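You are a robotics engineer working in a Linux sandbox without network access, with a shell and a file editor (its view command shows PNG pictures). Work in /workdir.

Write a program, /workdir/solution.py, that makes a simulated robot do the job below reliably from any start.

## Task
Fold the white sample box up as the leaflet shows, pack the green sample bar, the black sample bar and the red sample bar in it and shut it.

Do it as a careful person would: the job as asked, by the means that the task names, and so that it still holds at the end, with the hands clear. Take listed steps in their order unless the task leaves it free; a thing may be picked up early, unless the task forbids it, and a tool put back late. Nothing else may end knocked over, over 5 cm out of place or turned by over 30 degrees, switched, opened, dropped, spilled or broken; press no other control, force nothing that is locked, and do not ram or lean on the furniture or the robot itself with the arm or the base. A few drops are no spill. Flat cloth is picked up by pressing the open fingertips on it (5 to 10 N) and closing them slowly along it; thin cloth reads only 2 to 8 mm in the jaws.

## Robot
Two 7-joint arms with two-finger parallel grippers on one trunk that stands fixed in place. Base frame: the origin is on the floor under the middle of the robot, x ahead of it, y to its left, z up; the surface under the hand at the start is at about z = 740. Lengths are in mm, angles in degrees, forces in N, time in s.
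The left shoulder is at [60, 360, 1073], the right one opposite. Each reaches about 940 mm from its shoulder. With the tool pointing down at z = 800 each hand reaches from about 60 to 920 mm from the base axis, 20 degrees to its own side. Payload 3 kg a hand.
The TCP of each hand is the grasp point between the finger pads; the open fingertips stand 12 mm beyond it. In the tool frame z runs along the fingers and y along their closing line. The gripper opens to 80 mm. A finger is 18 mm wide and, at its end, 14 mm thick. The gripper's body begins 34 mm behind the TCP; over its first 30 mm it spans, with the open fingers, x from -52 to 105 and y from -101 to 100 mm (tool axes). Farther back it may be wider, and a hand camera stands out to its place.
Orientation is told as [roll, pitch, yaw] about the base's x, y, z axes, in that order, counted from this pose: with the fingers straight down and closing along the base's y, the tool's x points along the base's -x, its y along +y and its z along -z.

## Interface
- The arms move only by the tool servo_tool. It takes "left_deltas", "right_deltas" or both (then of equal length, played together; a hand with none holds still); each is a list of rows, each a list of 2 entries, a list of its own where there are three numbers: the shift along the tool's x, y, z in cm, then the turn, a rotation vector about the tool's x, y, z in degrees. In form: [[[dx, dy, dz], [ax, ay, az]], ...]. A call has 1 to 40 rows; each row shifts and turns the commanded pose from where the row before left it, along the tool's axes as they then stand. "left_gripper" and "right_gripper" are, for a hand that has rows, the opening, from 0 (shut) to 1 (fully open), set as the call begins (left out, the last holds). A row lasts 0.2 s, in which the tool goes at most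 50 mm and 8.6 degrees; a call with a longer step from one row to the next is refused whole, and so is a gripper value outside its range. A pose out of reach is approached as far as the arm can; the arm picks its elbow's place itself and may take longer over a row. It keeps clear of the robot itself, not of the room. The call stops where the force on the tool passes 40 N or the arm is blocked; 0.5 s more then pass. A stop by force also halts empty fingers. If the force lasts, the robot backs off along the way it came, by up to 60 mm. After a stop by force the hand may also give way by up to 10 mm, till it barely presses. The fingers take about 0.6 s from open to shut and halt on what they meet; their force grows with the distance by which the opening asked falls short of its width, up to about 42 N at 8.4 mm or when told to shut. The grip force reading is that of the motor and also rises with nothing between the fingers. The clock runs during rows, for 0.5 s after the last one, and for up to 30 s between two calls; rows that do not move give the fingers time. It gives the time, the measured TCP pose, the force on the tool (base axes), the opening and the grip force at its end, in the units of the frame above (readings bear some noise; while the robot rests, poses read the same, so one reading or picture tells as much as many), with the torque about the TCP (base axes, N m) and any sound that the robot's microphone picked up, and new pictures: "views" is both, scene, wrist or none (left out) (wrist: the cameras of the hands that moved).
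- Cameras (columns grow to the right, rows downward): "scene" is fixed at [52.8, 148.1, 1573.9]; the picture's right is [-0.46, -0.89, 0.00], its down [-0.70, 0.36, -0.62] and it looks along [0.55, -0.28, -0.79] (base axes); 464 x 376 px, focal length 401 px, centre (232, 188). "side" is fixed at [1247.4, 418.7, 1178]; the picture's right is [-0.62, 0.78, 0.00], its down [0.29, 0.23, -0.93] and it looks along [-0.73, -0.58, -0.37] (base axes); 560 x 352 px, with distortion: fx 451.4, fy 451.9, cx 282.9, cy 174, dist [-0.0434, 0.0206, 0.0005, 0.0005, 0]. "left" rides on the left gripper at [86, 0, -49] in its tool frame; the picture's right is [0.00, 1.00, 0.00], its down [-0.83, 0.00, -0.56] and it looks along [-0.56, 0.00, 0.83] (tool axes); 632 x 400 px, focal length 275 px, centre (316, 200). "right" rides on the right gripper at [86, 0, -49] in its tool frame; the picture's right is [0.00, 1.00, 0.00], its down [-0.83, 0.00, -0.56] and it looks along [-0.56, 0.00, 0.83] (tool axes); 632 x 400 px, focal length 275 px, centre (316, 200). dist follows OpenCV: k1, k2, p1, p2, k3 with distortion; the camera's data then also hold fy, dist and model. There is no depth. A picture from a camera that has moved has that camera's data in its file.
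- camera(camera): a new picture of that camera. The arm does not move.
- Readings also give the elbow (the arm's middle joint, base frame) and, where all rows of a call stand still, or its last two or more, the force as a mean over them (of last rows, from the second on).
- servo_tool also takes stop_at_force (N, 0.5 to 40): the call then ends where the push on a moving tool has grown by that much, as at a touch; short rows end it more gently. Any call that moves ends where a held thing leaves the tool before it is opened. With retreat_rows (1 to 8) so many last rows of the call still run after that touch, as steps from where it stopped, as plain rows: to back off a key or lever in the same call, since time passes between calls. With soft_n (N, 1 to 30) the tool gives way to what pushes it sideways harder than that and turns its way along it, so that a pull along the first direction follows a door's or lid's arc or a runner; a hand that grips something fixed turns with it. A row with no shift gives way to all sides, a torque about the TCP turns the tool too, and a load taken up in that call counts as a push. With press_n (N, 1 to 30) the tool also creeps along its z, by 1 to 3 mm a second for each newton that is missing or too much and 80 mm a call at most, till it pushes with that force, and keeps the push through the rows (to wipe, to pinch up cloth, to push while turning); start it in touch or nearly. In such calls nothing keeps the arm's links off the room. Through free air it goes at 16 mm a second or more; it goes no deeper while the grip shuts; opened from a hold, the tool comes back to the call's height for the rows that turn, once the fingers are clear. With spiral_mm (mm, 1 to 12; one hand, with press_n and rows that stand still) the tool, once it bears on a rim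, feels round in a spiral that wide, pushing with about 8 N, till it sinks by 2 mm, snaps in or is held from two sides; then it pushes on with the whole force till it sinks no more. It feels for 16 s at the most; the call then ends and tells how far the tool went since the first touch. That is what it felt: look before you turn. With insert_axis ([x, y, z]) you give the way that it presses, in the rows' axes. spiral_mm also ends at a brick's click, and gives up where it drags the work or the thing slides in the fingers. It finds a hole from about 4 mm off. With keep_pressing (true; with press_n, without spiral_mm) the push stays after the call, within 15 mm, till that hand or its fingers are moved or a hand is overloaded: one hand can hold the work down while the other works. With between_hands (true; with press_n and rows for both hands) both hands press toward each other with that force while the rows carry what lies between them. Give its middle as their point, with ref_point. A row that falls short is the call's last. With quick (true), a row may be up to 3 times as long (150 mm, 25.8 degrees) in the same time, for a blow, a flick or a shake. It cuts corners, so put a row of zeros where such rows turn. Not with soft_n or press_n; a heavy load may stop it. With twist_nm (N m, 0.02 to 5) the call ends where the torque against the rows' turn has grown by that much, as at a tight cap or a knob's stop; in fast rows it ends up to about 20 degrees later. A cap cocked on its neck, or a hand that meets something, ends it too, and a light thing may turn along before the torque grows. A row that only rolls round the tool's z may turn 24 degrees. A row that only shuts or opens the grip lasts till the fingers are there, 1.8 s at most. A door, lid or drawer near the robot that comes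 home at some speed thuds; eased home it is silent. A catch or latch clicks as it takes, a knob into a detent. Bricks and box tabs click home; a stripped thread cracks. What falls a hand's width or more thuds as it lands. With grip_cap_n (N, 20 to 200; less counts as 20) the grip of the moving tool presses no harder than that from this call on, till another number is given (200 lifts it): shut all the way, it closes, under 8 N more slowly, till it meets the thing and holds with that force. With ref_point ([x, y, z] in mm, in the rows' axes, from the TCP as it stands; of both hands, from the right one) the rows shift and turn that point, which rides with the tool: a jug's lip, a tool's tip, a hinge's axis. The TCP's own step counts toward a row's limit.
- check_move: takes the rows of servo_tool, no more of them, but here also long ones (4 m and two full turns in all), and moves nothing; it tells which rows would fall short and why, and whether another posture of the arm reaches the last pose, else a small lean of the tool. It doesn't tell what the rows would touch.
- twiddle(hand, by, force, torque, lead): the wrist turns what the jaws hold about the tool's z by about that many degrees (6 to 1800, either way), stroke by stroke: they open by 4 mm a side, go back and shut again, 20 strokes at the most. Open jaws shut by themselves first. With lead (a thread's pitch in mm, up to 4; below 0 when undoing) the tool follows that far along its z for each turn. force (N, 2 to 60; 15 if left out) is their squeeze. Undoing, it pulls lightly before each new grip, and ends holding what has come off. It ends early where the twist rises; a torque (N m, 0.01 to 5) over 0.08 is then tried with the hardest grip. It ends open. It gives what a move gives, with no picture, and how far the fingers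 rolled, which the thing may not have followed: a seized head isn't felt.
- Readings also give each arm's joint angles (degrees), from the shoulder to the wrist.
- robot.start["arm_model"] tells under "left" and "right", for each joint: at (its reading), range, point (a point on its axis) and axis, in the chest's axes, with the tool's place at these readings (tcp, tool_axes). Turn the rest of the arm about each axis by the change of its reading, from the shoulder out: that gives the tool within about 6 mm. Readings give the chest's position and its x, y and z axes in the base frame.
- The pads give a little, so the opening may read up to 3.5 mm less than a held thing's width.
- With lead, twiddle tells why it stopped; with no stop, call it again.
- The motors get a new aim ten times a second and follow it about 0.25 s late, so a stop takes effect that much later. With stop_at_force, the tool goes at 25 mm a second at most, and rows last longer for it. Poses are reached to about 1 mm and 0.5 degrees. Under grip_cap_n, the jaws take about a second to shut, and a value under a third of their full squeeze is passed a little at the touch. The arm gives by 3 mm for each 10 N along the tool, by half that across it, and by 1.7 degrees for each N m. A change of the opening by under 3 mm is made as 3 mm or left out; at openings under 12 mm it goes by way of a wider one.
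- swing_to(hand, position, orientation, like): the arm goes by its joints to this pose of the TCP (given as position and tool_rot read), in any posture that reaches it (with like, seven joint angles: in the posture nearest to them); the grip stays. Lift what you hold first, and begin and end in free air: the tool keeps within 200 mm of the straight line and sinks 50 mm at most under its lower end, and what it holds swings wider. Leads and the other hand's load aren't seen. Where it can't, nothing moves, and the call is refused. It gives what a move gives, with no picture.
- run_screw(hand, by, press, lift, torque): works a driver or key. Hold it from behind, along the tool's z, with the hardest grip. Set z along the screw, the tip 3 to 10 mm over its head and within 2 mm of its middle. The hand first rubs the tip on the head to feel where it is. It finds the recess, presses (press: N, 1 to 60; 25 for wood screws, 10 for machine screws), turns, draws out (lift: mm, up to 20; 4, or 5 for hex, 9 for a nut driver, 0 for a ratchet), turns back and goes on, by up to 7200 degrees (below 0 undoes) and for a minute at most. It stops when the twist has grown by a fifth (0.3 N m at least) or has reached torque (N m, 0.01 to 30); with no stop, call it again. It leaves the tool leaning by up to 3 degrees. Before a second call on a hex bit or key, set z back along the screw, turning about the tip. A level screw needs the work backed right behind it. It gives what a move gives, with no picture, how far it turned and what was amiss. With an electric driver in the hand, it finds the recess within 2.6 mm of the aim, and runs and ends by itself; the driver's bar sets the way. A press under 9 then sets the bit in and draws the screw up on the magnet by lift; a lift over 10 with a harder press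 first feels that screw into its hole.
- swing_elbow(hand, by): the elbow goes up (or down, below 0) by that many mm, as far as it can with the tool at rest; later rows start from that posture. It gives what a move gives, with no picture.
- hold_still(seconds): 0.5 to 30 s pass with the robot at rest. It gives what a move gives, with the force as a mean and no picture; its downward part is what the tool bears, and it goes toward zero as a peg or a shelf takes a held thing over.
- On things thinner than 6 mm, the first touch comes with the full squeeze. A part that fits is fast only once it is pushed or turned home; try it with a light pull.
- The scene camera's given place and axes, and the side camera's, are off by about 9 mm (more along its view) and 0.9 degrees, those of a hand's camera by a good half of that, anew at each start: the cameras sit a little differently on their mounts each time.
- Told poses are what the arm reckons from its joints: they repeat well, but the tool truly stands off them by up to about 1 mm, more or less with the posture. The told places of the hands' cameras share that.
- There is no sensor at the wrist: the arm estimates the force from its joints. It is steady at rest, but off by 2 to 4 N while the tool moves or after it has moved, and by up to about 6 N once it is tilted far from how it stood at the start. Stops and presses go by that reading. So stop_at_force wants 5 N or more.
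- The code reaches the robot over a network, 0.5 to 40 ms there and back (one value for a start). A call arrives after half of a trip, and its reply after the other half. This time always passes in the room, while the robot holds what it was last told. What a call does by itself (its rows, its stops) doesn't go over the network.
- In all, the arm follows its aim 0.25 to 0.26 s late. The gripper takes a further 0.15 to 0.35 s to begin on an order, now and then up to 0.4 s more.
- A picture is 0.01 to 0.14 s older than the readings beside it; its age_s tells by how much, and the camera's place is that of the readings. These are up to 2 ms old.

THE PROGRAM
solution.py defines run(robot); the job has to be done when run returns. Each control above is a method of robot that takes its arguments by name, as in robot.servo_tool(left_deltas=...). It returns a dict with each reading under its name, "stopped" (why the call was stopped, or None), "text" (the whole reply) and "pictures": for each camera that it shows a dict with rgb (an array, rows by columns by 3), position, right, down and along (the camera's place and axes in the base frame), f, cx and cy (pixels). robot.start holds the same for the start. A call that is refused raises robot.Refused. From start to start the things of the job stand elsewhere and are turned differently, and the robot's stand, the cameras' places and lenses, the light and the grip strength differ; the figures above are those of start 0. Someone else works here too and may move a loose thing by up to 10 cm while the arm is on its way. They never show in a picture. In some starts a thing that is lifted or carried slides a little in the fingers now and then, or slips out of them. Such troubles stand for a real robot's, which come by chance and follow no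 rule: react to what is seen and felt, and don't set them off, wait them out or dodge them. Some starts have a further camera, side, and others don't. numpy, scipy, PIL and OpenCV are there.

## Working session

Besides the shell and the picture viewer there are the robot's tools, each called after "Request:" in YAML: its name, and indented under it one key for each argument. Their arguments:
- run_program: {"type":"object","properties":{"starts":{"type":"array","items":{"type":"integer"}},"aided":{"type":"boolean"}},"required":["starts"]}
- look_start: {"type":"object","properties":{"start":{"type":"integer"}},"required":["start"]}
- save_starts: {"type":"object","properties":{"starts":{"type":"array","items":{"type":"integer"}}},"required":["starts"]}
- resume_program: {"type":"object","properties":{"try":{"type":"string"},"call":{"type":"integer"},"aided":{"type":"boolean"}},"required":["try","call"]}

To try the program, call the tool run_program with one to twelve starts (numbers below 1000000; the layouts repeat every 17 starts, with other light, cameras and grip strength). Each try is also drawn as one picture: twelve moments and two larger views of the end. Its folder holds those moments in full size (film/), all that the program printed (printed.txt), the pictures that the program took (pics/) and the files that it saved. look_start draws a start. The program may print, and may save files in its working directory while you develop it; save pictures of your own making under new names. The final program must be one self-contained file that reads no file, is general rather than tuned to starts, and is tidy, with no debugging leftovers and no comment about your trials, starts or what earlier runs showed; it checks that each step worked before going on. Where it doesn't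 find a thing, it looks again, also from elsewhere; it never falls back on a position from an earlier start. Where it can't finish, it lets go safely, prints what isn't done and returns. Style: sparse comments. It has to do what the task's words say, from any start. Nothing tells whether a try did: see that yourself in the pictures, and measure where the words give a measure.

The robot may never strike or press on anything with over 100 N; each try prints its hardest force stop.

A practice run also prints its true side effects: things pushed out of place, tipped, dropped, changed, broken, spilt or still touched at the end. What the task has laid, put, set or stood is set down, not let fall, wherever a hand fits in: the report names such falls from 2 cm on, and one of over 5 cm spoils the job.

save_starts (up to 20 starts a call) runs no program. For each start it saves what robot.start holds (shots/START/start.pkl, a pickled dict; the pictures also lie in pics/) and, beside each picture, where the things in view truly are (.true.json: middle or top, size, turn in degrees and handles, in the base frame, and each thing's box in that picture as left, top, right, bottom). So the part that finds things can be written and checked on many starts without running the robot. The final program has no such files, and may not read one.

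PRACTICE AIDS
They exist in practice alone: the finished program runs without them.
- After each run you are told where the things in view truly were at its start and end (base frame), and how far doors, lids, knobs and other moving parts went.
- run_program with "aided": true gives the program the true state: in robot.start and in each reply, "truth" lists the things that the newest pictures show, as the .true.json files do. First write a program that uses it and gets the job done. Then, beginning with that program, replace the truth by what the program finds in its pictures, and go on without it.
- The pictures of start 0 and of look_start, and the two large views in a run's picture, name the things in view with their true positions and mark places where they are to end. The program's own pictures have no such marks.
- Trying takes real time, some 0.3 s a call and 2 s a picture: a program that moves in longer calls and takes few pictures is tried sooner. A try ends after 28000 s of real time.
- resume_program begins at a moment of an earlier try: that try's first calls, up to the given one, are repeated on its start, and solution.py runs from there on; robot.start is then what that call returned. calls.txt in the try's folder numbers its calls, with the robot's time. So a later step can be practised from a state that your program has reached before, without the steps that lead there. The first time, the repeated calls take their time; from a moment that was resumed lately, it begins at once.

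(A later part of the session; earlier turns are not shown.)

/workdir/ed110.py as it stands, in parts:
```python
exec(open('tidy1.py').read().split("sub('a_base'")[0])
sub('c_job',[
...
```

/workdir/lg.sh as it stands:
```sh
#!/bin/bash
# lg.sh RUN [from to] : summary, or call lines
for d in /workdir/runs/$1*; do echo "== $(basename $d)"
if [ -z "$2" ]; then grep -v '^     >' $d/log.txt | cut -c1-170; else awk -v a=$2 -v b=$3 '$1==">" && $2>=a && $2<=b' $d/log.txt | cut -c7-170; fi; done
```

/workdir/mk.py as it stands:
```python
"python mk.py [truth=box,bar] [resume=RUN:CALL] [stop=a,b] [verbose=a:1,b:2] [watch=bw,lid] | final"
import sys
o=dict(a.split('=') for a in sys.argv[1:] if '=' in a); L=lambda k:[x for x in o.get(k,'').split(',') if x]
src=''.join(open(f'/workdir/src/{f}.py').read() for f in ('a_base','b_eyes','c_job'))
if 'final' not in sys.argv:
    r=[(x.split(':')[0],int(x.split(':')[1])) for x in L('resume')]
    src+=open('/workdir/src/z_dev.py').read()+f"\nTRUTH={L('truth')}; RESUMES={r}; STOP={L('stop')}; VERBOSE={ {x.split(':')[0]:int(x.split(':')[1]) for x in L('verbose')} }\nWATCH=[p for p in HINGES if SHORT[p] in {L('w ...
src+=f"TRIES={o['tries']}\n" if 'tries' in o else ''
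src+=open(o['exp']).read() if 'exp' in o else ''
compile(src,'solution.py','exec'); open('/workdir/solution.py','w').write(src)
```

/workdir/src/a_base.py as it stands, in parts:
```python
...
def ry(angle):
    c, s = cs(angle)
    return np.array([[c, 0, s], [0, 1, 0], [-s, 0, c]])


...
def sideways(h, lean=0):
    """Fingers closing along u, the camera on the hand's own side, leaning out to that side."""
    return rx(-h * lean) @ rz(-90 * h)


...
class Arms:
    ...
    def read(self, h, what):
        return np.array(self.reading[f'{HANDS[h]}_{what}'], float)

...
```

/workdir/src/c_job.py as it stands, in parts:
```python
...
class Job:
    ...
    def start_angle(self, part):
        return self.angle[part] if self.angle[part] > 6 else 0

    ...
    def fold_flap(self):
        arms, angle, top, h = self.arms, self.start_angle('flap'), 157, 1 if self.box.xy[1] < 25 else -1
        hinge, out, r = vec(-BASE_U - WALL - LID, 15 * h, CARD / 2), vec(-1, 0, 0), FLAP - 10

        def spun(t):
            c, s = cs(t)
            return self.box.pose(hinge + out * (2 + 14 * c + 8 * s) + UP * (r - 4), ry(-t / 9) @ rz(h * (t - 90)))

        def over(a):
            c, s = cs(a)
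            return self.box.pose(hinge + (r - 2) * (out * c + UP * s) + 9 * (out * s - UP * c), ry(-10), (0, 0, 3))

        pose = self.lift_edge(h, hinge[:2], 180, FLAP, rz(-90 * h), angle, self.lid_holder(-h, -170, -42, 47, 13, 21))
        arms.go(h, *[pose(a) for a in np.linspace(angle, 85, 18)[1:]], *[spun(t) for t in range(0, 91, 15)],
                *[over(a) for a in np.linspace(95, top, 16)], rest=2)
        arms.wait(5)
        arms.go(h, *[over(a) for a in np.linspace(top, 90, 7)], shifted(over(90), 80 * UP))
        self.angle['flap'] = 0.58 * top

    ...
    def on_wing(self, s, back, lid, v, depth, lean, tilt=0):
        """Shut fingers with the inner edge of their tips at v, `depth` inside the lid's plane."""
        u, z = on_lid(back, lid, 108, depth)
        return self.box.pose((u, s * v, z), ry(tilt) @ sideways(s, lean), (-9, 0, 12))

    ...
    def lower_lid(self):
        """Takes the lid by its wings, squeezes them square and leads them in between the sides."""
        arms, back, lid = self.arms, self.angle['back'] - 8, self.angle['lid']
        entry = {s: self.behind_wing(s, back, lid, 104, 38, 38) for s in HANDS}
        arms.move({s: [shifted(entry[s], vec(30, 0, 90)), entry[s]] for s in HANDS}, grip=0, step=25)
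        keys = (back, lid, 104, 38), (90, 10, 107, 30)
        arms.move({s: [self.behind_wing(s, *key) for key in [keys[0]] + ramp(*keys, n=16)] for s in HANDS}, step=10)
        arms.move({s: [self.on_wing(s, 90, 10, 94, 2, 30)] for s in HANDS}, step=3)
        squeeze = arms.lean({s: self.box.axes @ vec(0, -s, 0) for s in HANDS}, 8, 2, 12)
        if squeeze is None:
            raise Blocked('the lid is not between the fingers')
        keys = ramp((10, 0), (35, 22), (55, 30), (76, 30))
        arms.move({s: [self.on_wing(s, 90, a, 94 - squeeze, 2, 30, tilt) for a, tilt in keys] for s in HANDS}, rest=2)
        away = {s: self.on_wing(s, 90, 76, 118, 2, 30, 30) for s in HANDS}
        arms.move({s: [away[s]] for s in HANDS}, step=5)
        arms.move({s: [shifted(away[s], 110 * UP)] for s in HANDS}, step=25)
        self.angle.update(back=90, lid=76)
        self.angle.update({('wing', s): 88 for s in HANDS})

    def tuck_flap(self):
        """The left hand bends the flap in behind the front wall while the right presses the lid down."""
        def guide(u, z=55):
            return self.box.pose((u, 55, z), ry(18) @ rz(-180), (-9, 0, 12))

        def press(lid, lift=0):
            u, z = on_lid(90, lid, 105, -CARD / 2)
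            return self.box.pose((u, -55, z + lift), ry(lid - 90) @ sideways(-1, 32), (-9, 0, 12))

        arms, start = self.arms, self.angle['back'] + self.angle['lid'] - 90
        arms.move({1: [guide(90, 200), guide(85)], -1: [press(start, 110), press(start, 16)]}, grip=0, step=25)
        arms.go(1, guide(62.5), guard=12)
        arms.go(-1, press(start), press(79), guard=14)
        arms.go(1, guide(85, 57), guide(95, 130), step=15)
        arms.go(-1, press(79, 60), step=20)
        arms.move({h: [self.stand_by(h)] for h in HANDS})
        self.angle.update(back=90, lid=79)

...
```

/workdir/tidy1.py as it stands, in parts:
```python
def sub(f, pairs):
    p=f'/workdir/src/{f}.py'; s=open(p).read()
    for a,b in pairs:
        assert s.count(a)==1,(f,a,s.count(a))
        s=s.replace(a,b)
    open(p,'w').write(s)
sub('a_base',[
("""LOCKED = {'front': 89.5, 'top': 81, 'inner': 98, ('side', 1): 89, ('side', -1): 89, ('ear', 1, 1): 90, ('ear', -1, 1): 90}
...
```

```bash
cd /workdir && ./lg.sh 108; grep "tuck_flap\|press_lid\|lower_lid" runs/108_start110/log.txt | cut -c1-170
```

```text
== 108_start110
232 516s survey 0 (578,56,0) fw=90 wt=81 iw=98 s+=89 fe+=90 be+=90 s-=89 fe-=90 be-=92  
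255 571s up the flap 1 (582,61,1) lf=91  
274 614s up a wing 1 (582,62,2) w+=47  
293 655s up a wing 1 (582,61,1) w-=47  
307 693s the back wall 1 (582,61,2) bw=38  
313 704s the back wall 1 (582,61,2)   
322 720s the green bar 0 (545,55,0)   
333 743s the green bar 1 (545,55,0)   
   bar error 333 black [-6. -2.  0. -0.] [819.0, -60.0, 749.0] 0
348 772s the green bar 2 (545,55,0)   
   bar error 348 black [-5. -2.  0. -0.] [819.0, -60.0, 749.0] 0
   bar error 348 black [-5. -2.  0. -0.] [819.0, -60.0, 749.0] 0
359 795s the black bar 1 (545,55,0)   
   ! 366 stopped in row 4 (right hand): the held thing left the tool; the comma
packing the black bar: stopped in row 4 (right hand): the held thing left the tool; the commanded pose is now the measured one
375 818s the black bar 2 (545,55,0)   
381 829s the black bar 3 (545,55,0)   
395 858s the black bar 4 (545,55,0)   
403 874s the red bar 1 (545,55,0)   
417 904s the red bar 2 (545,55,0)   
460 937s the lid 1 (549,55,0) bw=91 lid=75 w+=87 w-=87 ERR lf-12 w++9 
530 987s the lid 2 (547,55,1) wt=89 iw=90 lid=92 ERR lf-27 w+-8 
DONE 987
     > 421 lower_lid L[-205. 148. 74.] F[-1. -0. -2.] g0 R[-205. -149. 75.] F[-0. 1. 0.] g0 wt=81 bw=39 lid=-1 lf=92 box[ 0. -0.]
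     > 425 lower_lid L[-58. 116. 147.] F[-3. -2. -0.] g0 R[ -57. -115. 147.] F[-1. 0. 1.] g0 wt=81 bw=91 lid=8 lf=92 box[-1. 1.]
     > 429 lower_lid L[-55. 104. 147.] F[-2. 5. -1.] g0 R[ -55. -103. 147.] F[-1. -5. 1.] g0 wt=81 bw=89 lid=8 lf=92 box[-1. 1.]
     > 433 lower_lid L[-55. 102. 148.] F[-2. 6. -1.] g0 R[ -55. -101. 147.] F[-2. -5. 2.] g0 wt=81 bw=91 lid=8 lf=92 box[-1. 1.]
     > 437 lower_lid L[-55. 101. 147.] F[-1. 8. -2.] g0 R[ -55. -100. 146.] F[-3. -8. 2.] g0 wt=81 bw=91 lid=12 lf=92 box[ 1. -0.]
     > 441 lower_lid L[-54. 100. 147.] F[-2. 13. -0.] g0 R[ -54. -100. 146.] F[ -2. -12. 2.] g0 wt=81 bw=91 lid=12 lf=92 box[ 1. -0.]
     > 445 lower_lid L[ 27. 101. 69.] F[-6. 11. 8.] g0 R[ 28. -99. 69.] F[ -4. -14. 7.] g0 wt=83 lid=75 lf=92 box[4. 1.]
     > 449 lower_lid L[ 26. 126. 66.] F[-1. -3. -2.] g0 R[ 27. -126. 66.] F[-0. 0. -0.] g0 wt=83 lid=75 lf=92 box[ 4. -0.]
     > 453 lower_lid L[ 27. 127. 176.] F[-1. -2. -2.] g0 R[ 26. -125. 175.] F[ 0. -2. -1.] g0 wt=83 lid=75 lf=92 box[ 4. -0.]
     > 464 tuck_flap L[92. 53. 53.] F[-1. -1. 0.] g0 R[ 24. -62. 88.] F[-1. 2. 0.] g0 wt=83 bw=91 lid=75 lf=92 box[-0. -0.]
     > 468 tuck_flap L[71. 54. 52.] F[ 0. -1. -1.] g0 R[ 24. -62. 87.] F[-1. 1. 0.] g0 wt=83 bw=90 lid=75 lf=107 box[-0. -0.]
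     > 472 tuck_flap L[71. 54. 52.] F[ 1. -2. -2.] g0 R[ 26. -62. 63.] F[-0. 2. 4.] g0 wt=83 bw=89 lid=85 lf=108 box[-2. -0.]
     > 476 tuck_flap L[103. 54. 127.] F[-2. -0. -1.] g0 R[ 27. -62. 62.] F[1. 3. 3.] g0 wt=83 bw=89 lid=85 lf=93 box[-2. -0.]
     > 480 tuck_flap L[103. 54. 127.] F[-1. -0. -1.] g0 R[ 26. -62. 122.] F[0. 0. 1.] g0 wt=83 bw=89 lid=85 lf=93 box[-2. -0.]
     > 484 tuck_flap L[-30. 250. 330.] F[-2. -1. -1.] g0 R[ -31. -250. 330.] F[-0. -0. 1.] g0 wt=83 bw=89 lid=85 lf=93 box[-2. -0.]
     > 488 press_lid L[35. -1. 92.] F[-1. 0. 1.] g0 R[ -31. -250. 330.] F[1. 1. 1.] g0 wt=83 bw=89 lid=85 lf=93 box[-2. -0.]
     > 492 press_lid L[40. -1. 42.] F[-5. 1. 4.] g0 R[ -31. -250. 330.] F[0. 1. 1.] g0 wt=83 bw=91 lid=92 lf=92 box[-2. -0.]
     > 496 press_lid L[41. -1. 41.] F[-4. 1. 3.] g0 R[ -31. -250. 330.] F[0. 1. 0.] g0 wt=83 bw=91 lid=92 lf=92 box[-1. -0.]
     > 500 press_lid L[69. -2. 55.] F[-1. 0. -1.] g0 R[ -31. -250. 330.] F[0. 1. 0.] g0 wt=83 bw=91 lid=92 lf=92 box[-1. -0.]
     > 504 press_lid L[69. -2. 47.] F[-1. 0. 2.] g0 R[ -31. -250. 330.] F[-0. 1. 0.] g0 wt=83 bw=91 lid=92 lf=92 box[-1. -0.]
     > 508 press_lid L[69. -2. 47.] F[-3. 2. 7.] g0 R[ -31. -250. 330.] F[0. 1. 0.] g0 wt=83 bw=90 lid=92 lf=92 box[-1. -0.]
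     > 512 press_lid L[69. -2. 47.] F[-6. 3. 13.] g0 R[ -31. -250. 330.] F[0. 1. 0.] g0 wt=83 bw=90 lid=92 lf=92 box[-1. -0.]
     > 516 press_lid L[69. -2. 46.] F[-9. 5. 21.] g0 R[ -31. -250. 331.] F[0. 1. 0.] g0 wt=87 bw=90 lid=92 lf=92 box[-1. -0.]
     > 520 press_lid L[69. -2. 46.] F[-11. 6. 25.] g0 R[ -31. -250. 331.] F[0. 1. 0.] g0 wt=89 bw=90 lid=92 lf=92 box[-1. -0.]
     > 524 press_lid L[69. -1. 71.] F[ 1. -0. -2.] g0 R[ -31. -250. 330.] F[-0. 1. 0.] g0 wt=89 bw=90 lid=92 lf=92 box[-1. -0.]
```

```bash
cd /workdir && cat > ed111.py <<'E'
exec(open('tidy1.py').read().split("sub('a_base'")[0])
sub('c_job',[
("ry(lid - 90) @ sideways(-1, 32), (-9, 0, 12))","ry(lid - 90) @ sideways(-1, 32), (9, 0, 12))"),
("press(start), press(79), guard=14","press(start), press(80), guard=14"),
("press(79, 60)","press(80, 60)"),
("self.angle.update(back=90, lid=79)","self.angle.update(back=90, lid=80)"),
("(55, 30), (76, 30))","(55, 30), (74, 30))"),
("self.on_wing(s, 90, 76, 118","self.on_wing(s, 90, 74, 118"),
("self.angle.update(back=90, lid=76)","self.angle.update(back=90, lid=74)"),
("self.start_angle('flap'), 157,","self.start_angle('flap'), 155,"),
])
E
python ed111.py; python mk.py resume=099_start106:244 verbose=lid:4 watch=bw,lid,lf,wt
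```

```text
(no output)
```

Request:
resume_program:
  try: "099_start106"
  call: 244
  aided: true

```text
start 106: the program ran to its end; ended at 1017 s after 305 calls; force stops 0; side effects: none; picture: runs/109_start106/film.png
truly, at the start (base frame, mm): white sample box middle [609.0, -185.0, 741.0], turned 126.0 degrees; green sample bar middle [834.0, -71.0, 749.0], turned -156.0 degrees; white sample box inside top [608.0, -186.0, 743.0], turned 126.0 degrees; black sample bar middle [893.0, -207.0, 749.0], turned 179.0 degrees; red sample bar middle [830.0, -381.0, 749.0], turned 98.0 degrees; white sample box lid middle [454.0, -296.0, 741.0], turned to 0.0 degrees (shut 90.0, open 0.0); white sample box lid flap middle [382.0, -348.0, 741.0], turned to 0.0 degrees (shut 90.0, open 0.0); white sample box left lid wing middle [515.0, -386.0, 741.0], turned to 0.0 degrees (shut 90.0, open 0.0); white sample box right lid wing middle [388.0, -210.0, 741.0], turned to 0.0 degrees (shut 90.0, open 0.0); white sample box back wall middle [529.0, -242.0, 741.0], turned to -0.0 degrees (shut 90.0, open 0.0); white sample box left back ear middle [599.0, -338.0, 741.0], turned to 0.0 degrees (shut 90.0, open 0.0); white sample box right back ear middle [461.0, -146.0, 741.0], turned to 0.0 degrees (shut 90.0, open 0.0); white sample box right side middle [540.0, -89.0, 741.0], turned to 0.0 degrees (shut 90.0, open 0.0); white sample box right front ear middle [622.0, -31.0, 741.0], turned to -0.0 degrees (shut 90.0, open 0.0); white sample box left side middle [678.0, -281.0, 741.0], turned to 0.0 degrees (shut 90.0, open 0.0); sample box leaflet middle [622.0, -567.0, 873.0], turned -176.0 degrees
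truly, at the end (base frame, mm): white sample box inside top [547.0, -93.0, 743.0], turned 90.0 degrees; white sample box left lid wing middle [546.0, -186.0, 765.0], turned to 87.4 degrees (shut 90.0, open 0.0); white sample box wall top middle [623.0, -93.0, 785.0], turned to 89.2 degrees (shut 90.0, open 0.0); white sample box right lid wing middle [546.0, 0.0, 765.0], turned to 87.4 degrees (shut 90.0, open 0.0); white sample box left side middle [549.0, -190.0, 763.0], turned to 89.3 degrees (shut 90.0, open 0.0); white sample box right side middle [549.0, 4.0, 763.0], turned to 89.5 degrees (shut 90.0, open 0.0); white sample box lid middle [544.0, -93.0, 782.0], turned to 92.0 degrees (shut 90.0, open 0.0); white sample box inner wall middle [619.0, -93.0, 764.0], turned to 89.8 degrees (shut 90.0, open 0.0); white sample box front wall middle [626.0, -93.0, 763.0], turned to 89.3 degrees (shut 90.0, open 0.0); white sample box back wall middle [473.0, -93.0, 763.0], turned to 90.4 degrees (shut 90.0, open 0.0)
truly, parts that move: white sample box lid turns from 90 (shut) to 0 (open) degrees: 0 at the start, -0.2 to 92.1 on the way, 92 at the end; white sample box lid flap turns from 90 (shut) to 0 (open) degrees: 0 at the start, 0 to 156.2 on the way, 91.6 at the end; white sample box left lid wing turns from 90 (shut) to 0 (open) degrees: 0 at the start, 0 to 91.1 on the way, 87.4 at the end; white sample box right lid wing turns from 90 (shut) to 0 (open) degrees: 0 at the start, -0.3 to 92.9 on the way, 87.4 at the end; white sample box back wall turns from 90 (shut) to 0 (open) degrees: -0 at the start, -1 to 90.6 on the way, 90.4 at the end; white sample box left back ear turns from 90 (shut) to 0 (open) degrees: 0 at the start, -10.4 to 151.8 on the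 way, 91.5 at the end; white sample box right back ear turns from 90 (shut) to 0 (open) degrees: 0 at the start, -4.1 to 157.4 on the way, 92.5 at the end; white sample box right side turns from 90 (shut) to 0 (open) degrees: 0 at the start, -1.5 to 136.4 on the way, 89.5 at the end
DONE 1017
```

```bash
cd /workdir && ./lg.sh 109 | grep -v "bar"; grep "tuck_flap\|press_lid\|lower_lid" runs/109_start106/log.txt | cut -c1-170 | tail -22
```

```text
== 109_start106
248 544s survey 0 (576,-96,2) fw=89 wt=81 iw=98 s+=89 fe+=90 be+=93 s-=89 fe-=90 be-=90  
271 598s up the flap 1 (580,-101,-0) lf=90  
291 639s up a wing 1 (580,-101,0) w+=47  
310 679s up a wing 1 (581,-103,-1) w-=46  
320 699s the back wall 0 (575,-93,-0)   
334 734s the back wall 1 (574,-94,0) bw=41  
341 747s the back wall 1 (574,-94,0)   
482 968s the lid 1 (549,-93,0) bw=91 lid=75 w+=87 w-=87 ERR lf-12 w++9 w-+9 
   ! 511 stopped in row 2 (right hand): the force on the tool changed by as muc
549 1017s the lid 2 (549,-92,1) wt=89 iw=90 lid=92 lf=66 ERR w+-10 
DONE 1017
     > 451 lower_lid L[-55. 102. 147.] F[-2. 5. -2.] g0 R[ -56. -102. 146.] F[-2. -7. -1.] g0 wt=81 bw=91 lid=10 lf=92 box[ 0. -0.]
     > 455 lower_lid L[-55. 101. 146.] F[-2. 9. -2.] g0 R[ -56. -101. 146.] F[-1. -9. -1.] g0 wt=81 bw=91 lid=12 lf=92 box[ 0. -0.]
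     > 459 lower_lid L[-55. 101. 146.] F[-2. 10. -1.] g0 R[ -56. -100. 146.] F[ -2. -13. -1.] g0 wt=81 bw=91 lid=12 lf=92 box[ 0. -0.]
     > 463 lower_lid L[-55. 100. 146.] F[-3. 13. 0.] g0 R[ -56. -100. 146.] F[ -1. -13. -1.] g0 wt=81 bw=91 lid=12 lf=92 box[ 0. -0.]
     > 467 lower_lid L[ 27. 101. 69.] F[-2. 11. 2.] g0 R[ 25. -100. 69.] F[ -1. -11. 2.] g0 wt=81 lid=75 lf=92 box[4. 1.]
     > 471 lower_lid L[ 26. 127. 69.] F[-1. -2. -2.] g0 R[ 26. -126. 68.] F[ 0. 1. -1.] g0 wt=81 lid=75 lf=92 box[4. 1.]
     > 475 lower_lid L[ 26. 127. 179.] F[-0. -3. -2.] g0 R[ 25. -125. 178.] F[ 1. -1. -2.] g0 wt=81 lid=75 lf=92 box[4. 1.]
     > 486 tuck_flap L[95. 55. 53.] F[-1. -2. -1.] g0 R[ 23. -47. 95.] F[-1. -1. 0.] g0 wt=81 bw=91 lid=75 lf=92 box[-1. -0.]
     > 490 tuck_flap L[72. 54. 54.] F[ 1. -2. -3.] g0 R[ 23. -47. 95.] F[-1. -1. 0.] g0 wt=81 bw=90 lid=75 lf=104 box[-1. -0.]
     > 494 tuck_flap L[72. 54. 54.] F[ 1. -1. -2.] g0 R[ 26. -47. 70.] F[-1. -1. 4.] g0 wt=81 bw=90 lid=79 lf=106 box[-1. -0.]
     > 498 tuck_flap L[105. 54. 129.] F[ 1. -2. -1.] g0 R[ 25. -47. 70.] F[-1. -1. 3.] g0 wt=81 bw=90 lid=80 lf=96 box[-1. -0.]
     > 502 tuck_flap L[105. 55. 128.] F[ 1. -2. -1.] g0 R[ 25. -47. 129.] F[ 0. -1. -2.] g0 wt=81 bw=90 lid=80 lf=96 box[-1. -0.]
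     > 506 tuck_flap L[-27. 250. 330.] F[-1. -1. 0.] g0 R[ -32. -250. 329.] F[ 0. -1. -1.] g0 wt=81 bw=90 lid=80 lf=96 box[-1. -0.]
     > 510 press_lid L[-27. 250. 330.] F[ 1. -1. -1.] g0 R[36. 1. 90.] F[-0. -2. 0.] g0 wt=81 bw=90 lid=80 lf=96 box[-1. -0.]
     > 514 press_lid L[-27. 250. 330.] F[ 1. -1. -0.] g0 R[41. 1. 42.] F[ 1. -0. 1.] g0 wt=81 bw=91 lid=92 lf=92 box[-1. -0.]
     > 518 press_lid L[-27. 250. 330.] F[ 1. -1. -0.] g0 R[41. -0. 42.] F[ 0. -1. 1.] g0 wt=81 bw=90 lid=92 lf=92 box[-1. -0.]
     > 522 press_lid L[-27. 249. 330.] F[ 0. -2. -1.] g0 R[71. -0. 54.] F[-1. -1. 1.] g0 wt=81 bw=90 lid=92 lf=92 box[-1. -0.]
     > 526 press_lid L[-27. 250. 331.] F[ 0. -1. -1.] g0 R[71. -0. 48.] F[-1. -2. 5.] g0 wt=81 bw=90 lid=92 lf=92 box[-1. -0.]
     > 530 press_lid L[-28. 250. 331.] F[ 0. -1. -0.] g0 R[71. -0. 48.] F[-5. -4. 14.] g0 wt=81 bw=90 lid=92 lf=92 box[-1. -0.]
     > 534 press_lid L[-28. 250. 331.] F[ 0. -1. -1.] g0 R[71. -0. 47.] F[-7. -6. 20.] g0 wt=85 bw=90 lid=92 lf=92 box[-1. -0.]
     > 538 press_lid L[-28. 250. 331.] F[ 0. -1. -0.] g0 R[71. -0. 47.] F[-9. -7. 26.] g0 wt=89 bw=90 lid=92 lf=92 box[-1. -0.]
     > 542 press_lid L[-27. 250. 331.] F[ 0. -2. -0.] g0 R[71. -1. 70.] F[-1. -0. -1.] g0 wt=89 bw=90 lid=92 lf=92 box[-1. -0.]
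```

```bash
cd /workdir && cp -r src src_bak109 && python mk.py final && awk 'length>120' solution.py | head && wc -l solution.py && python -m pyflakes solution.py 2>&1 | head
```

```text
1591 solution.py
python3.13: No module named pyflakes
```

```bash
cd /workdir && cp solution.py solution_110.py && python -c "import ast;ast.parse(open('solution.py').read())" && grep -n "truth\|open(\|debug\|DEV\|verbose" solution.py | head
```

```text
(no output)
```

Request:
run_program:
  starts: [210,211,212,213,214,215,216,217,218,219]

```text
start 210: the program ran to its end; ended at 1030 s after 474 calls; force stops 0; side effects: none; picture: runs/110_start210/film.png
truly, at the start (base frame, mm): white sample box middle [590.0, -40.0, 741.0], turned 125.0 degrees; green sample bar middle [863.0, 33.0, 749.0], turned -101.0 degrees; white sample box inside top [589.0, -41.0, 743.0], turned 125.0 degrees; black sample bar middle [887.0, -113.0, 749.0], turned 163.0 degrees; red sample bar middle [850.0, -226.0, 749.0], turned -13.0 degrees; sample box leaflet middle [572.0, -399.0, 873.0], turned -174.0 degrees; white sample box right front ear middle [603.0, 114.0, 741.0], turned to -0.0 degrees (shut 90.0, open 0.0); white sample box right side middle [522.0, 56.0, 741.0], turned to 0.0 degrees (shut 90.0, open 0.0); white sample box front wall middle [670.0, 17.0, 741.0], turned to -0.0 degrees (shut 90.0, open 0.0); white sample box wall top middle [690.0, 31.0, 741.0], turned to -0.0 degrees (shut 90.0, open 0.0); white sample box right back ear middle [442.0, 0.0, 741.0], turned to 0.0 degrees (shut 90.0, open 0.0); white sample box inner wall middle [710.0, 46.0, 741.0], turned to 0.0 degrees (shut 90.0, open 0.0); white sample box back wall middle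 [510.0, -97.0, 741.0], turned to -0.0 degrees (shut 90.0, open 0.0); white sample box left lid wing middle [494.0, -241.0, 741.0], turned to 0.0 degrees (shut 90.0, open 0.0); white sample box right lid wing middle [369.0, -64.0, 741.0], turned to 0.0 degrees (shut 90.0, open 0.0); white sample box left front ear middle [740.0, -78.0, 741.0], turned to -0.0 degrees (shut 90.0, open 0.0)
truly, at the end (base frame, mm): white sample box middle [550.0, 58.0, 741.0], turned 91.0 degrees; green sample bar middle [546.0, 118.0, 752.0], turned -89.0 degrees; white sample box inside top [548.0, 58.0, 743.0], turned 91.0 degrees; black sample bar middle [545.0, -4.0, 752.0], turned -89.0 degrees; red sample bar middle [548.0, 58.0, 752.0], turned 91.0 degrees; white sample box wall top middle [623.0, 59.0, 785.0], turned to 89.1 degrees (shut 90.0, open 0.0); white sample box right lid wing middle [546.0, 150.0, 765.0], turned to 87.4 degrees (shut 90.0, open 0.0); white sample box left lid wing middle [548.0, -35.0, 765.0], turned to 87.4 degrees (shut 90.0, open 0.0); white sample box right side middle [548.0, 154.0, 763.0], turned to 89.5 degrees (shut 90.0, open 0.0); white sample box left side middle [551.0, -39.0, 763.0], turned to 89.5 degrees (shut 90.0, open 0.0); white sample box right front ear middle [622.0, 128.0, 763.0], turned to 89.5 degrees (shut 90.0, open 0.0); white sample box left front ear middle [624.0, -11.0, 763.0], turned to 89.5 degrees (shut 90.0, open 0.0); white sample box lid middle [545.0, 58.0, 781.0], turned to 92.0 degrees (shut 90.0, open 0.0); white sample box inner wall middle [619.0, 59.0, 764.0], turned to 90.0 degrees (shut 90.0, open 0.0); white sample box front wall middle [626.0, 59.0, 763.0], turned to 89.3 degrees (shut 90.0, open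 0.0); white sample box left back ear middle [478.0, -16.0, 763.0], turned to 92.1 degrees (shut 90.0, open 0.0)
truly, parts that move: white sample box right front ear turns from 90 (shut) to 0 (open) degrees: -0 at the start, -3.5 to 141.5 on the way, 89.5 at the end; white sample box right side turns from 90 (shut) to 0 (open) degrees: 0 at the start, 0 to 136 on the way, 89.5 at the end; white sample box front wall turns from 90 (shut) to 0 (open) degrees: -0 at the start, -0.4 to 90.6 on the way, 89.3 at the end; white sample box wall top turns from 90 (shut) to 0 (open) degrees: -0 at the start, -0.1 to 97.8 on the way, 89.1 at the end; white sample box right back ear turns from 90 (shut) to 0 (open) degrees: 0 at the start, -3.4 to 159 on the way, 92.8 at the end; white sample box inner wall turns from 90 (shut) to 0 (open) degrees: 0 at the start, 0 to 108.3 on the way, 90 at the end; white sample box back wall turns from 90 (shut) to 0 (open) degrees: -0 at the start, -1.1 to 90.7 on the way, 90.5 at the end; white sample box left lid wing turns from 90 (shut) to 0 (open) degrees: 0 at the start, 0 to 92.3 on the way, 87.4 at the end
packing the green bar: stopped in row 8 (left hand): the held thing left the tool; the commanded pose is now the measured one
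The box is folded, packed and shut.

start 211: the program ran to its end; ended at 1008 s after 465 calls; force stops 0; side effects: none; picture: runs/110_start211/film.png
truly, at the start (base frame, mm): white sample box middle [616.0, -84.0, 742.0], turned 77.0 degrees; green sample bar middle [857.0, 57.0, 749.0], turned 177.0 degrees; white sample box inside top [615.0, -84.0, 743.0], turned 77.0 degrees; black sample bar middle [883.0, -52.0, 749.0], turned 169.0 degrees; red sample bar middle [895.0, -209.0, 749.0], turned -14.0 degrees; sample box leaflet middle [622.0, -346.0, 873.0], turned -173.0 degrees; white sample box left back ear middle [495.0, -178.0, 741.0], turned to 0.0 degrees (shut 90.0, open 0.0); white sample box right back ear middle [547.0, 52.0, 741.0], turned to 0.0 degrees (shut 90.0, open 0.0); white sample box left side middle [590.0, -200.0, 742.0], turned to 0.0 degrees (shut 90.0, open 0.0); white sample box left lid wing middle [403.0, -147.0, 742.0], turned to 0.0 degrees (shut 90.0, open 0.0); white sample box right lid wing middle [451.0, 64.0, 742.0], turned to 0.0 degrees (shut 90.0, open 0.0); white sample box right side middle [642.0, 31.0, 742.0], turned to 0.0 degrees (shut 90.0, open 0.0); white sample box left front ear middle [688.0, -221.0, 742.0], turned to -0.0 degrees (shut 90.0, open 0.0); white sample box back wall middle [520.0, -63.0, 741.0], turned to 0.0 degrees (shut 90.0, open 0.0); white sample box lid middle [430.0, -42.0, 742.0], turned to 0.0 degrees (shut 90.0, open 0.0); white sample box right front ear middle [740.0, 9.0, 742.0], turned to -0.0 degrees (shut 90.0, open 0.0)
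truly, at the end (base frame, mm): white sample box middle [551.0, 56.0, 741.0], turned 89.0 degrees; green sample bar middle [550.0, 105.0, 752.0], turned 90.0 degrees; white sample box inside top [549.0, 56.0, 743.0], turned 89.0 degrees; black sample bar middle [545.0, -5.0, 752.0], turned -93.0 degrees; red sample bar middle [547.0, 55.0, 752.0], turned 88.0 degrees; white sample box right lid wing middle [550.0, 148.0, 765.0], turned to 87.4 degrees (shut 90.0, open 0.0); white sample box wall top middle [624.0, 54.0, 785.0], turned to 89.6 degrees (shut 90.0, open 0.0); white sample box left lid wing middle [546.0, -37.0, 765.0], turned to 87.4 degrees (shut 90.0, open 0.0); white sample box right side middle [553.0, 152.0, 763.0], turned to 89.4 degrees (shut 90.0, open 0.0); white sample box left side middle [548.0, -41.0, 763.0], turned to 89.5 degrees (shut 90.0, open 0.0); white sample box left front ear middle [622.0, -16.0, 763.0], turned to 89.5 degrees (shut 90.0, open 0.0); white sample box right front ear middle [626.0, 123.0, 763.0], turned to 89.5 degrees (shut 90.0, open 0.0); white sample box lid middle [546.0, 56.0, 781.0], turned to 92.0 degrees (shut 90.0, open 0.0); white sample box inner wall middle [620.0, 54.0, 763.0], turned to 89.5 degrees (shut 90.0, open 0.0); white sample box front wall middle [628.0, 54.0, 763.0], turned to 89.3 degrees (shut 90.0, open 0.0); white sample box right back ear middle [479.0, 130.0, 763.0], turned to 89.8 degrees (shut 90.0, open 0.0)
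truly, parts that move: white sample box left back ear turns from 90 (shut) to 0 (open) degrees: 0 at the start, -4.4 to 158 on the way, 91.9 at the end; white sample box right back ear turns from 90 (shut) to 0 (open) degrees: 0 at the start, -6.4 to 151.5 on the way, 89.8 at the end; white sample box left side turns from 90 (shut) to 0 (open) degrees: 0 at the start, 0 to 136.5 on the way, 89.5 at the end; white sample box left lid wing turns from 90 (shut) to 0 (open) degrees: 0 at the start, 0 to 96.2 on the way, 87.4 at the end; white sample box right lid wing turns from 90 (shut) to 0 (open) degrees: 0 at the start, -0.7 to 90.9 on the way, 87.4 at the end; white sample box right side turns from 90 (shut) to 0 (open) degrees: 0 at the start, -0.3 to 137.4 on the way, 89.4 at the end; white sample box left front ear turns from 90 (shut) to 0 (open) degrees: -0 at the start, -4.5 to 139.2 on the way, 89.5 at the end; white sample box back wall turns from 90 (shut) to 0 (open) degrees: 0 at the start, -0.6 to 90.6 on the way, 90.4 at the end
The box is folded, packed and shut.

start 212: the program ran to its end; ended at 967 s after 445 calls; force stops 1, the hardest at 40 N; side effects: none; picture: runs/110_start212/film.png
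truly, at the start (base frame, mm): white sample box middle [569.0, -18.0, 741.0], turned 99.0 degrees; green sample bar middle [831.0, 69.0, 749.0], turned 25.0 degrees; white sample box inside top [567.0, -18.0, 743.0], turned 99.0 degrees; black sample bar middle [819.0, -60.0, 749.0], turned -30.0 degrees; red sample bar middle [818.0, -175.0, 749.0], turned 96.0 degrees; sample box leaflet middle [564.0, -351.0, 873.0], turned -169.0 degrees; white sample box right front ear middle [651.0, 114.0, 741.0], turned to -0.0 degrees (shut 90.0, open 0.0); white sample box right side middle [551.0, 99.0, 741.0], turned to 0.0 degrees (shut 90.0, open 0.0); white sample box left back ear middle [490.0, -149.0, 741.0], turned to 0.0 degrees (shut 90.0, open 0.0); white sample box wall top middle [691.0, 1.0, 741.0], turned to -0.0 degrees (shut 90.0, open 0.0); white sample box front wall middle [666.0, -3.0, 741.0], turned to -0.0 degrees (shut 90.0, open 0.0); white sample box inner wall middle [715.0, 4.0, 741.0], turned to 0.0 degrees (shut 90.0, open 0.0); white sample box left side middle [586.0, -134.0, 741.0], turned to 0.0 degrees (shut 90.0, open 0.0); white sample box left lid wing middle [393.0, -153.0, 741.0], turned to 0.0 degrees (shut 90.0, open 0.0); white sample box right back ear middle [455.0, 85.0, 741.0], turned to 0.0 degrees (shut 90.0, open 0.0); white sample box back wall middle [472.0, -32.0, 741.0], turned to -0.0 degrees (shut 90.0, open 0.0)
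truly, at the end (base frame, mm): white sample box middle [547.0, 57.0, 741.0], turned 90.0 degrees; green sample bar middle [546.0, 118.0, 752.0], turned -90.0 degrees; white sample box inside top [545.0, 57.0, 743.0], turned 90.0 degrees; black sample bar middle [546.0, -4.0, 752.0], turned 89.0 degrees; red sample bar middle [547.0, 57.0, 752.0], turned 90.0 degrees; white sample box right lid wing middle [545.0, 149.0, 765.0], turned to 87.4 degrees (shut 90.0, open 0.0); white sample box wall top middle [621.0, 56.0, 785.0], turned to 90.1 degrees (shut 90.0, open 0.0); white sample box left lid wing middle [544.0, -36.0, 765.0], turned to 87.4 degrees (shut 90.0, open 0.0); white sample box right side middle [548.0, 153.0, 763.0], turned to 89.4 degrees (shut 90.0, open 0.0); white sample box right front ear middle [621.0, 126.0, 763.0], turned to 89.5 degrees (shut 90.0, open 0.0); white sample box left side middle [547.0, -40.0, 763.0], turned to 89.4 degrees (shut 90.0, open 0.0); white sample box left front ear middle [620.0, -13.0, 763.0], turned to 89.5 degrees (shut 90.0, open 0.0); white sample box lid middle [542.0, 57.0, 781.0], turned to 92.1 degrees (shut 90.0, open 0.0); white sample box inner wall middle [617.0, 56.0, 763.0], turned to 88.9 degrees (shut 90.0, open 0.0); white sample box front wall middle [624.0, 56.0, 763.0], turned to 89.3 degrees (shut 90.0, open 0.0); white sample box right back ear middle [474.0, 129.0, 763.0], turned to 90.0 degrees (shut 90.0, open 0.0)
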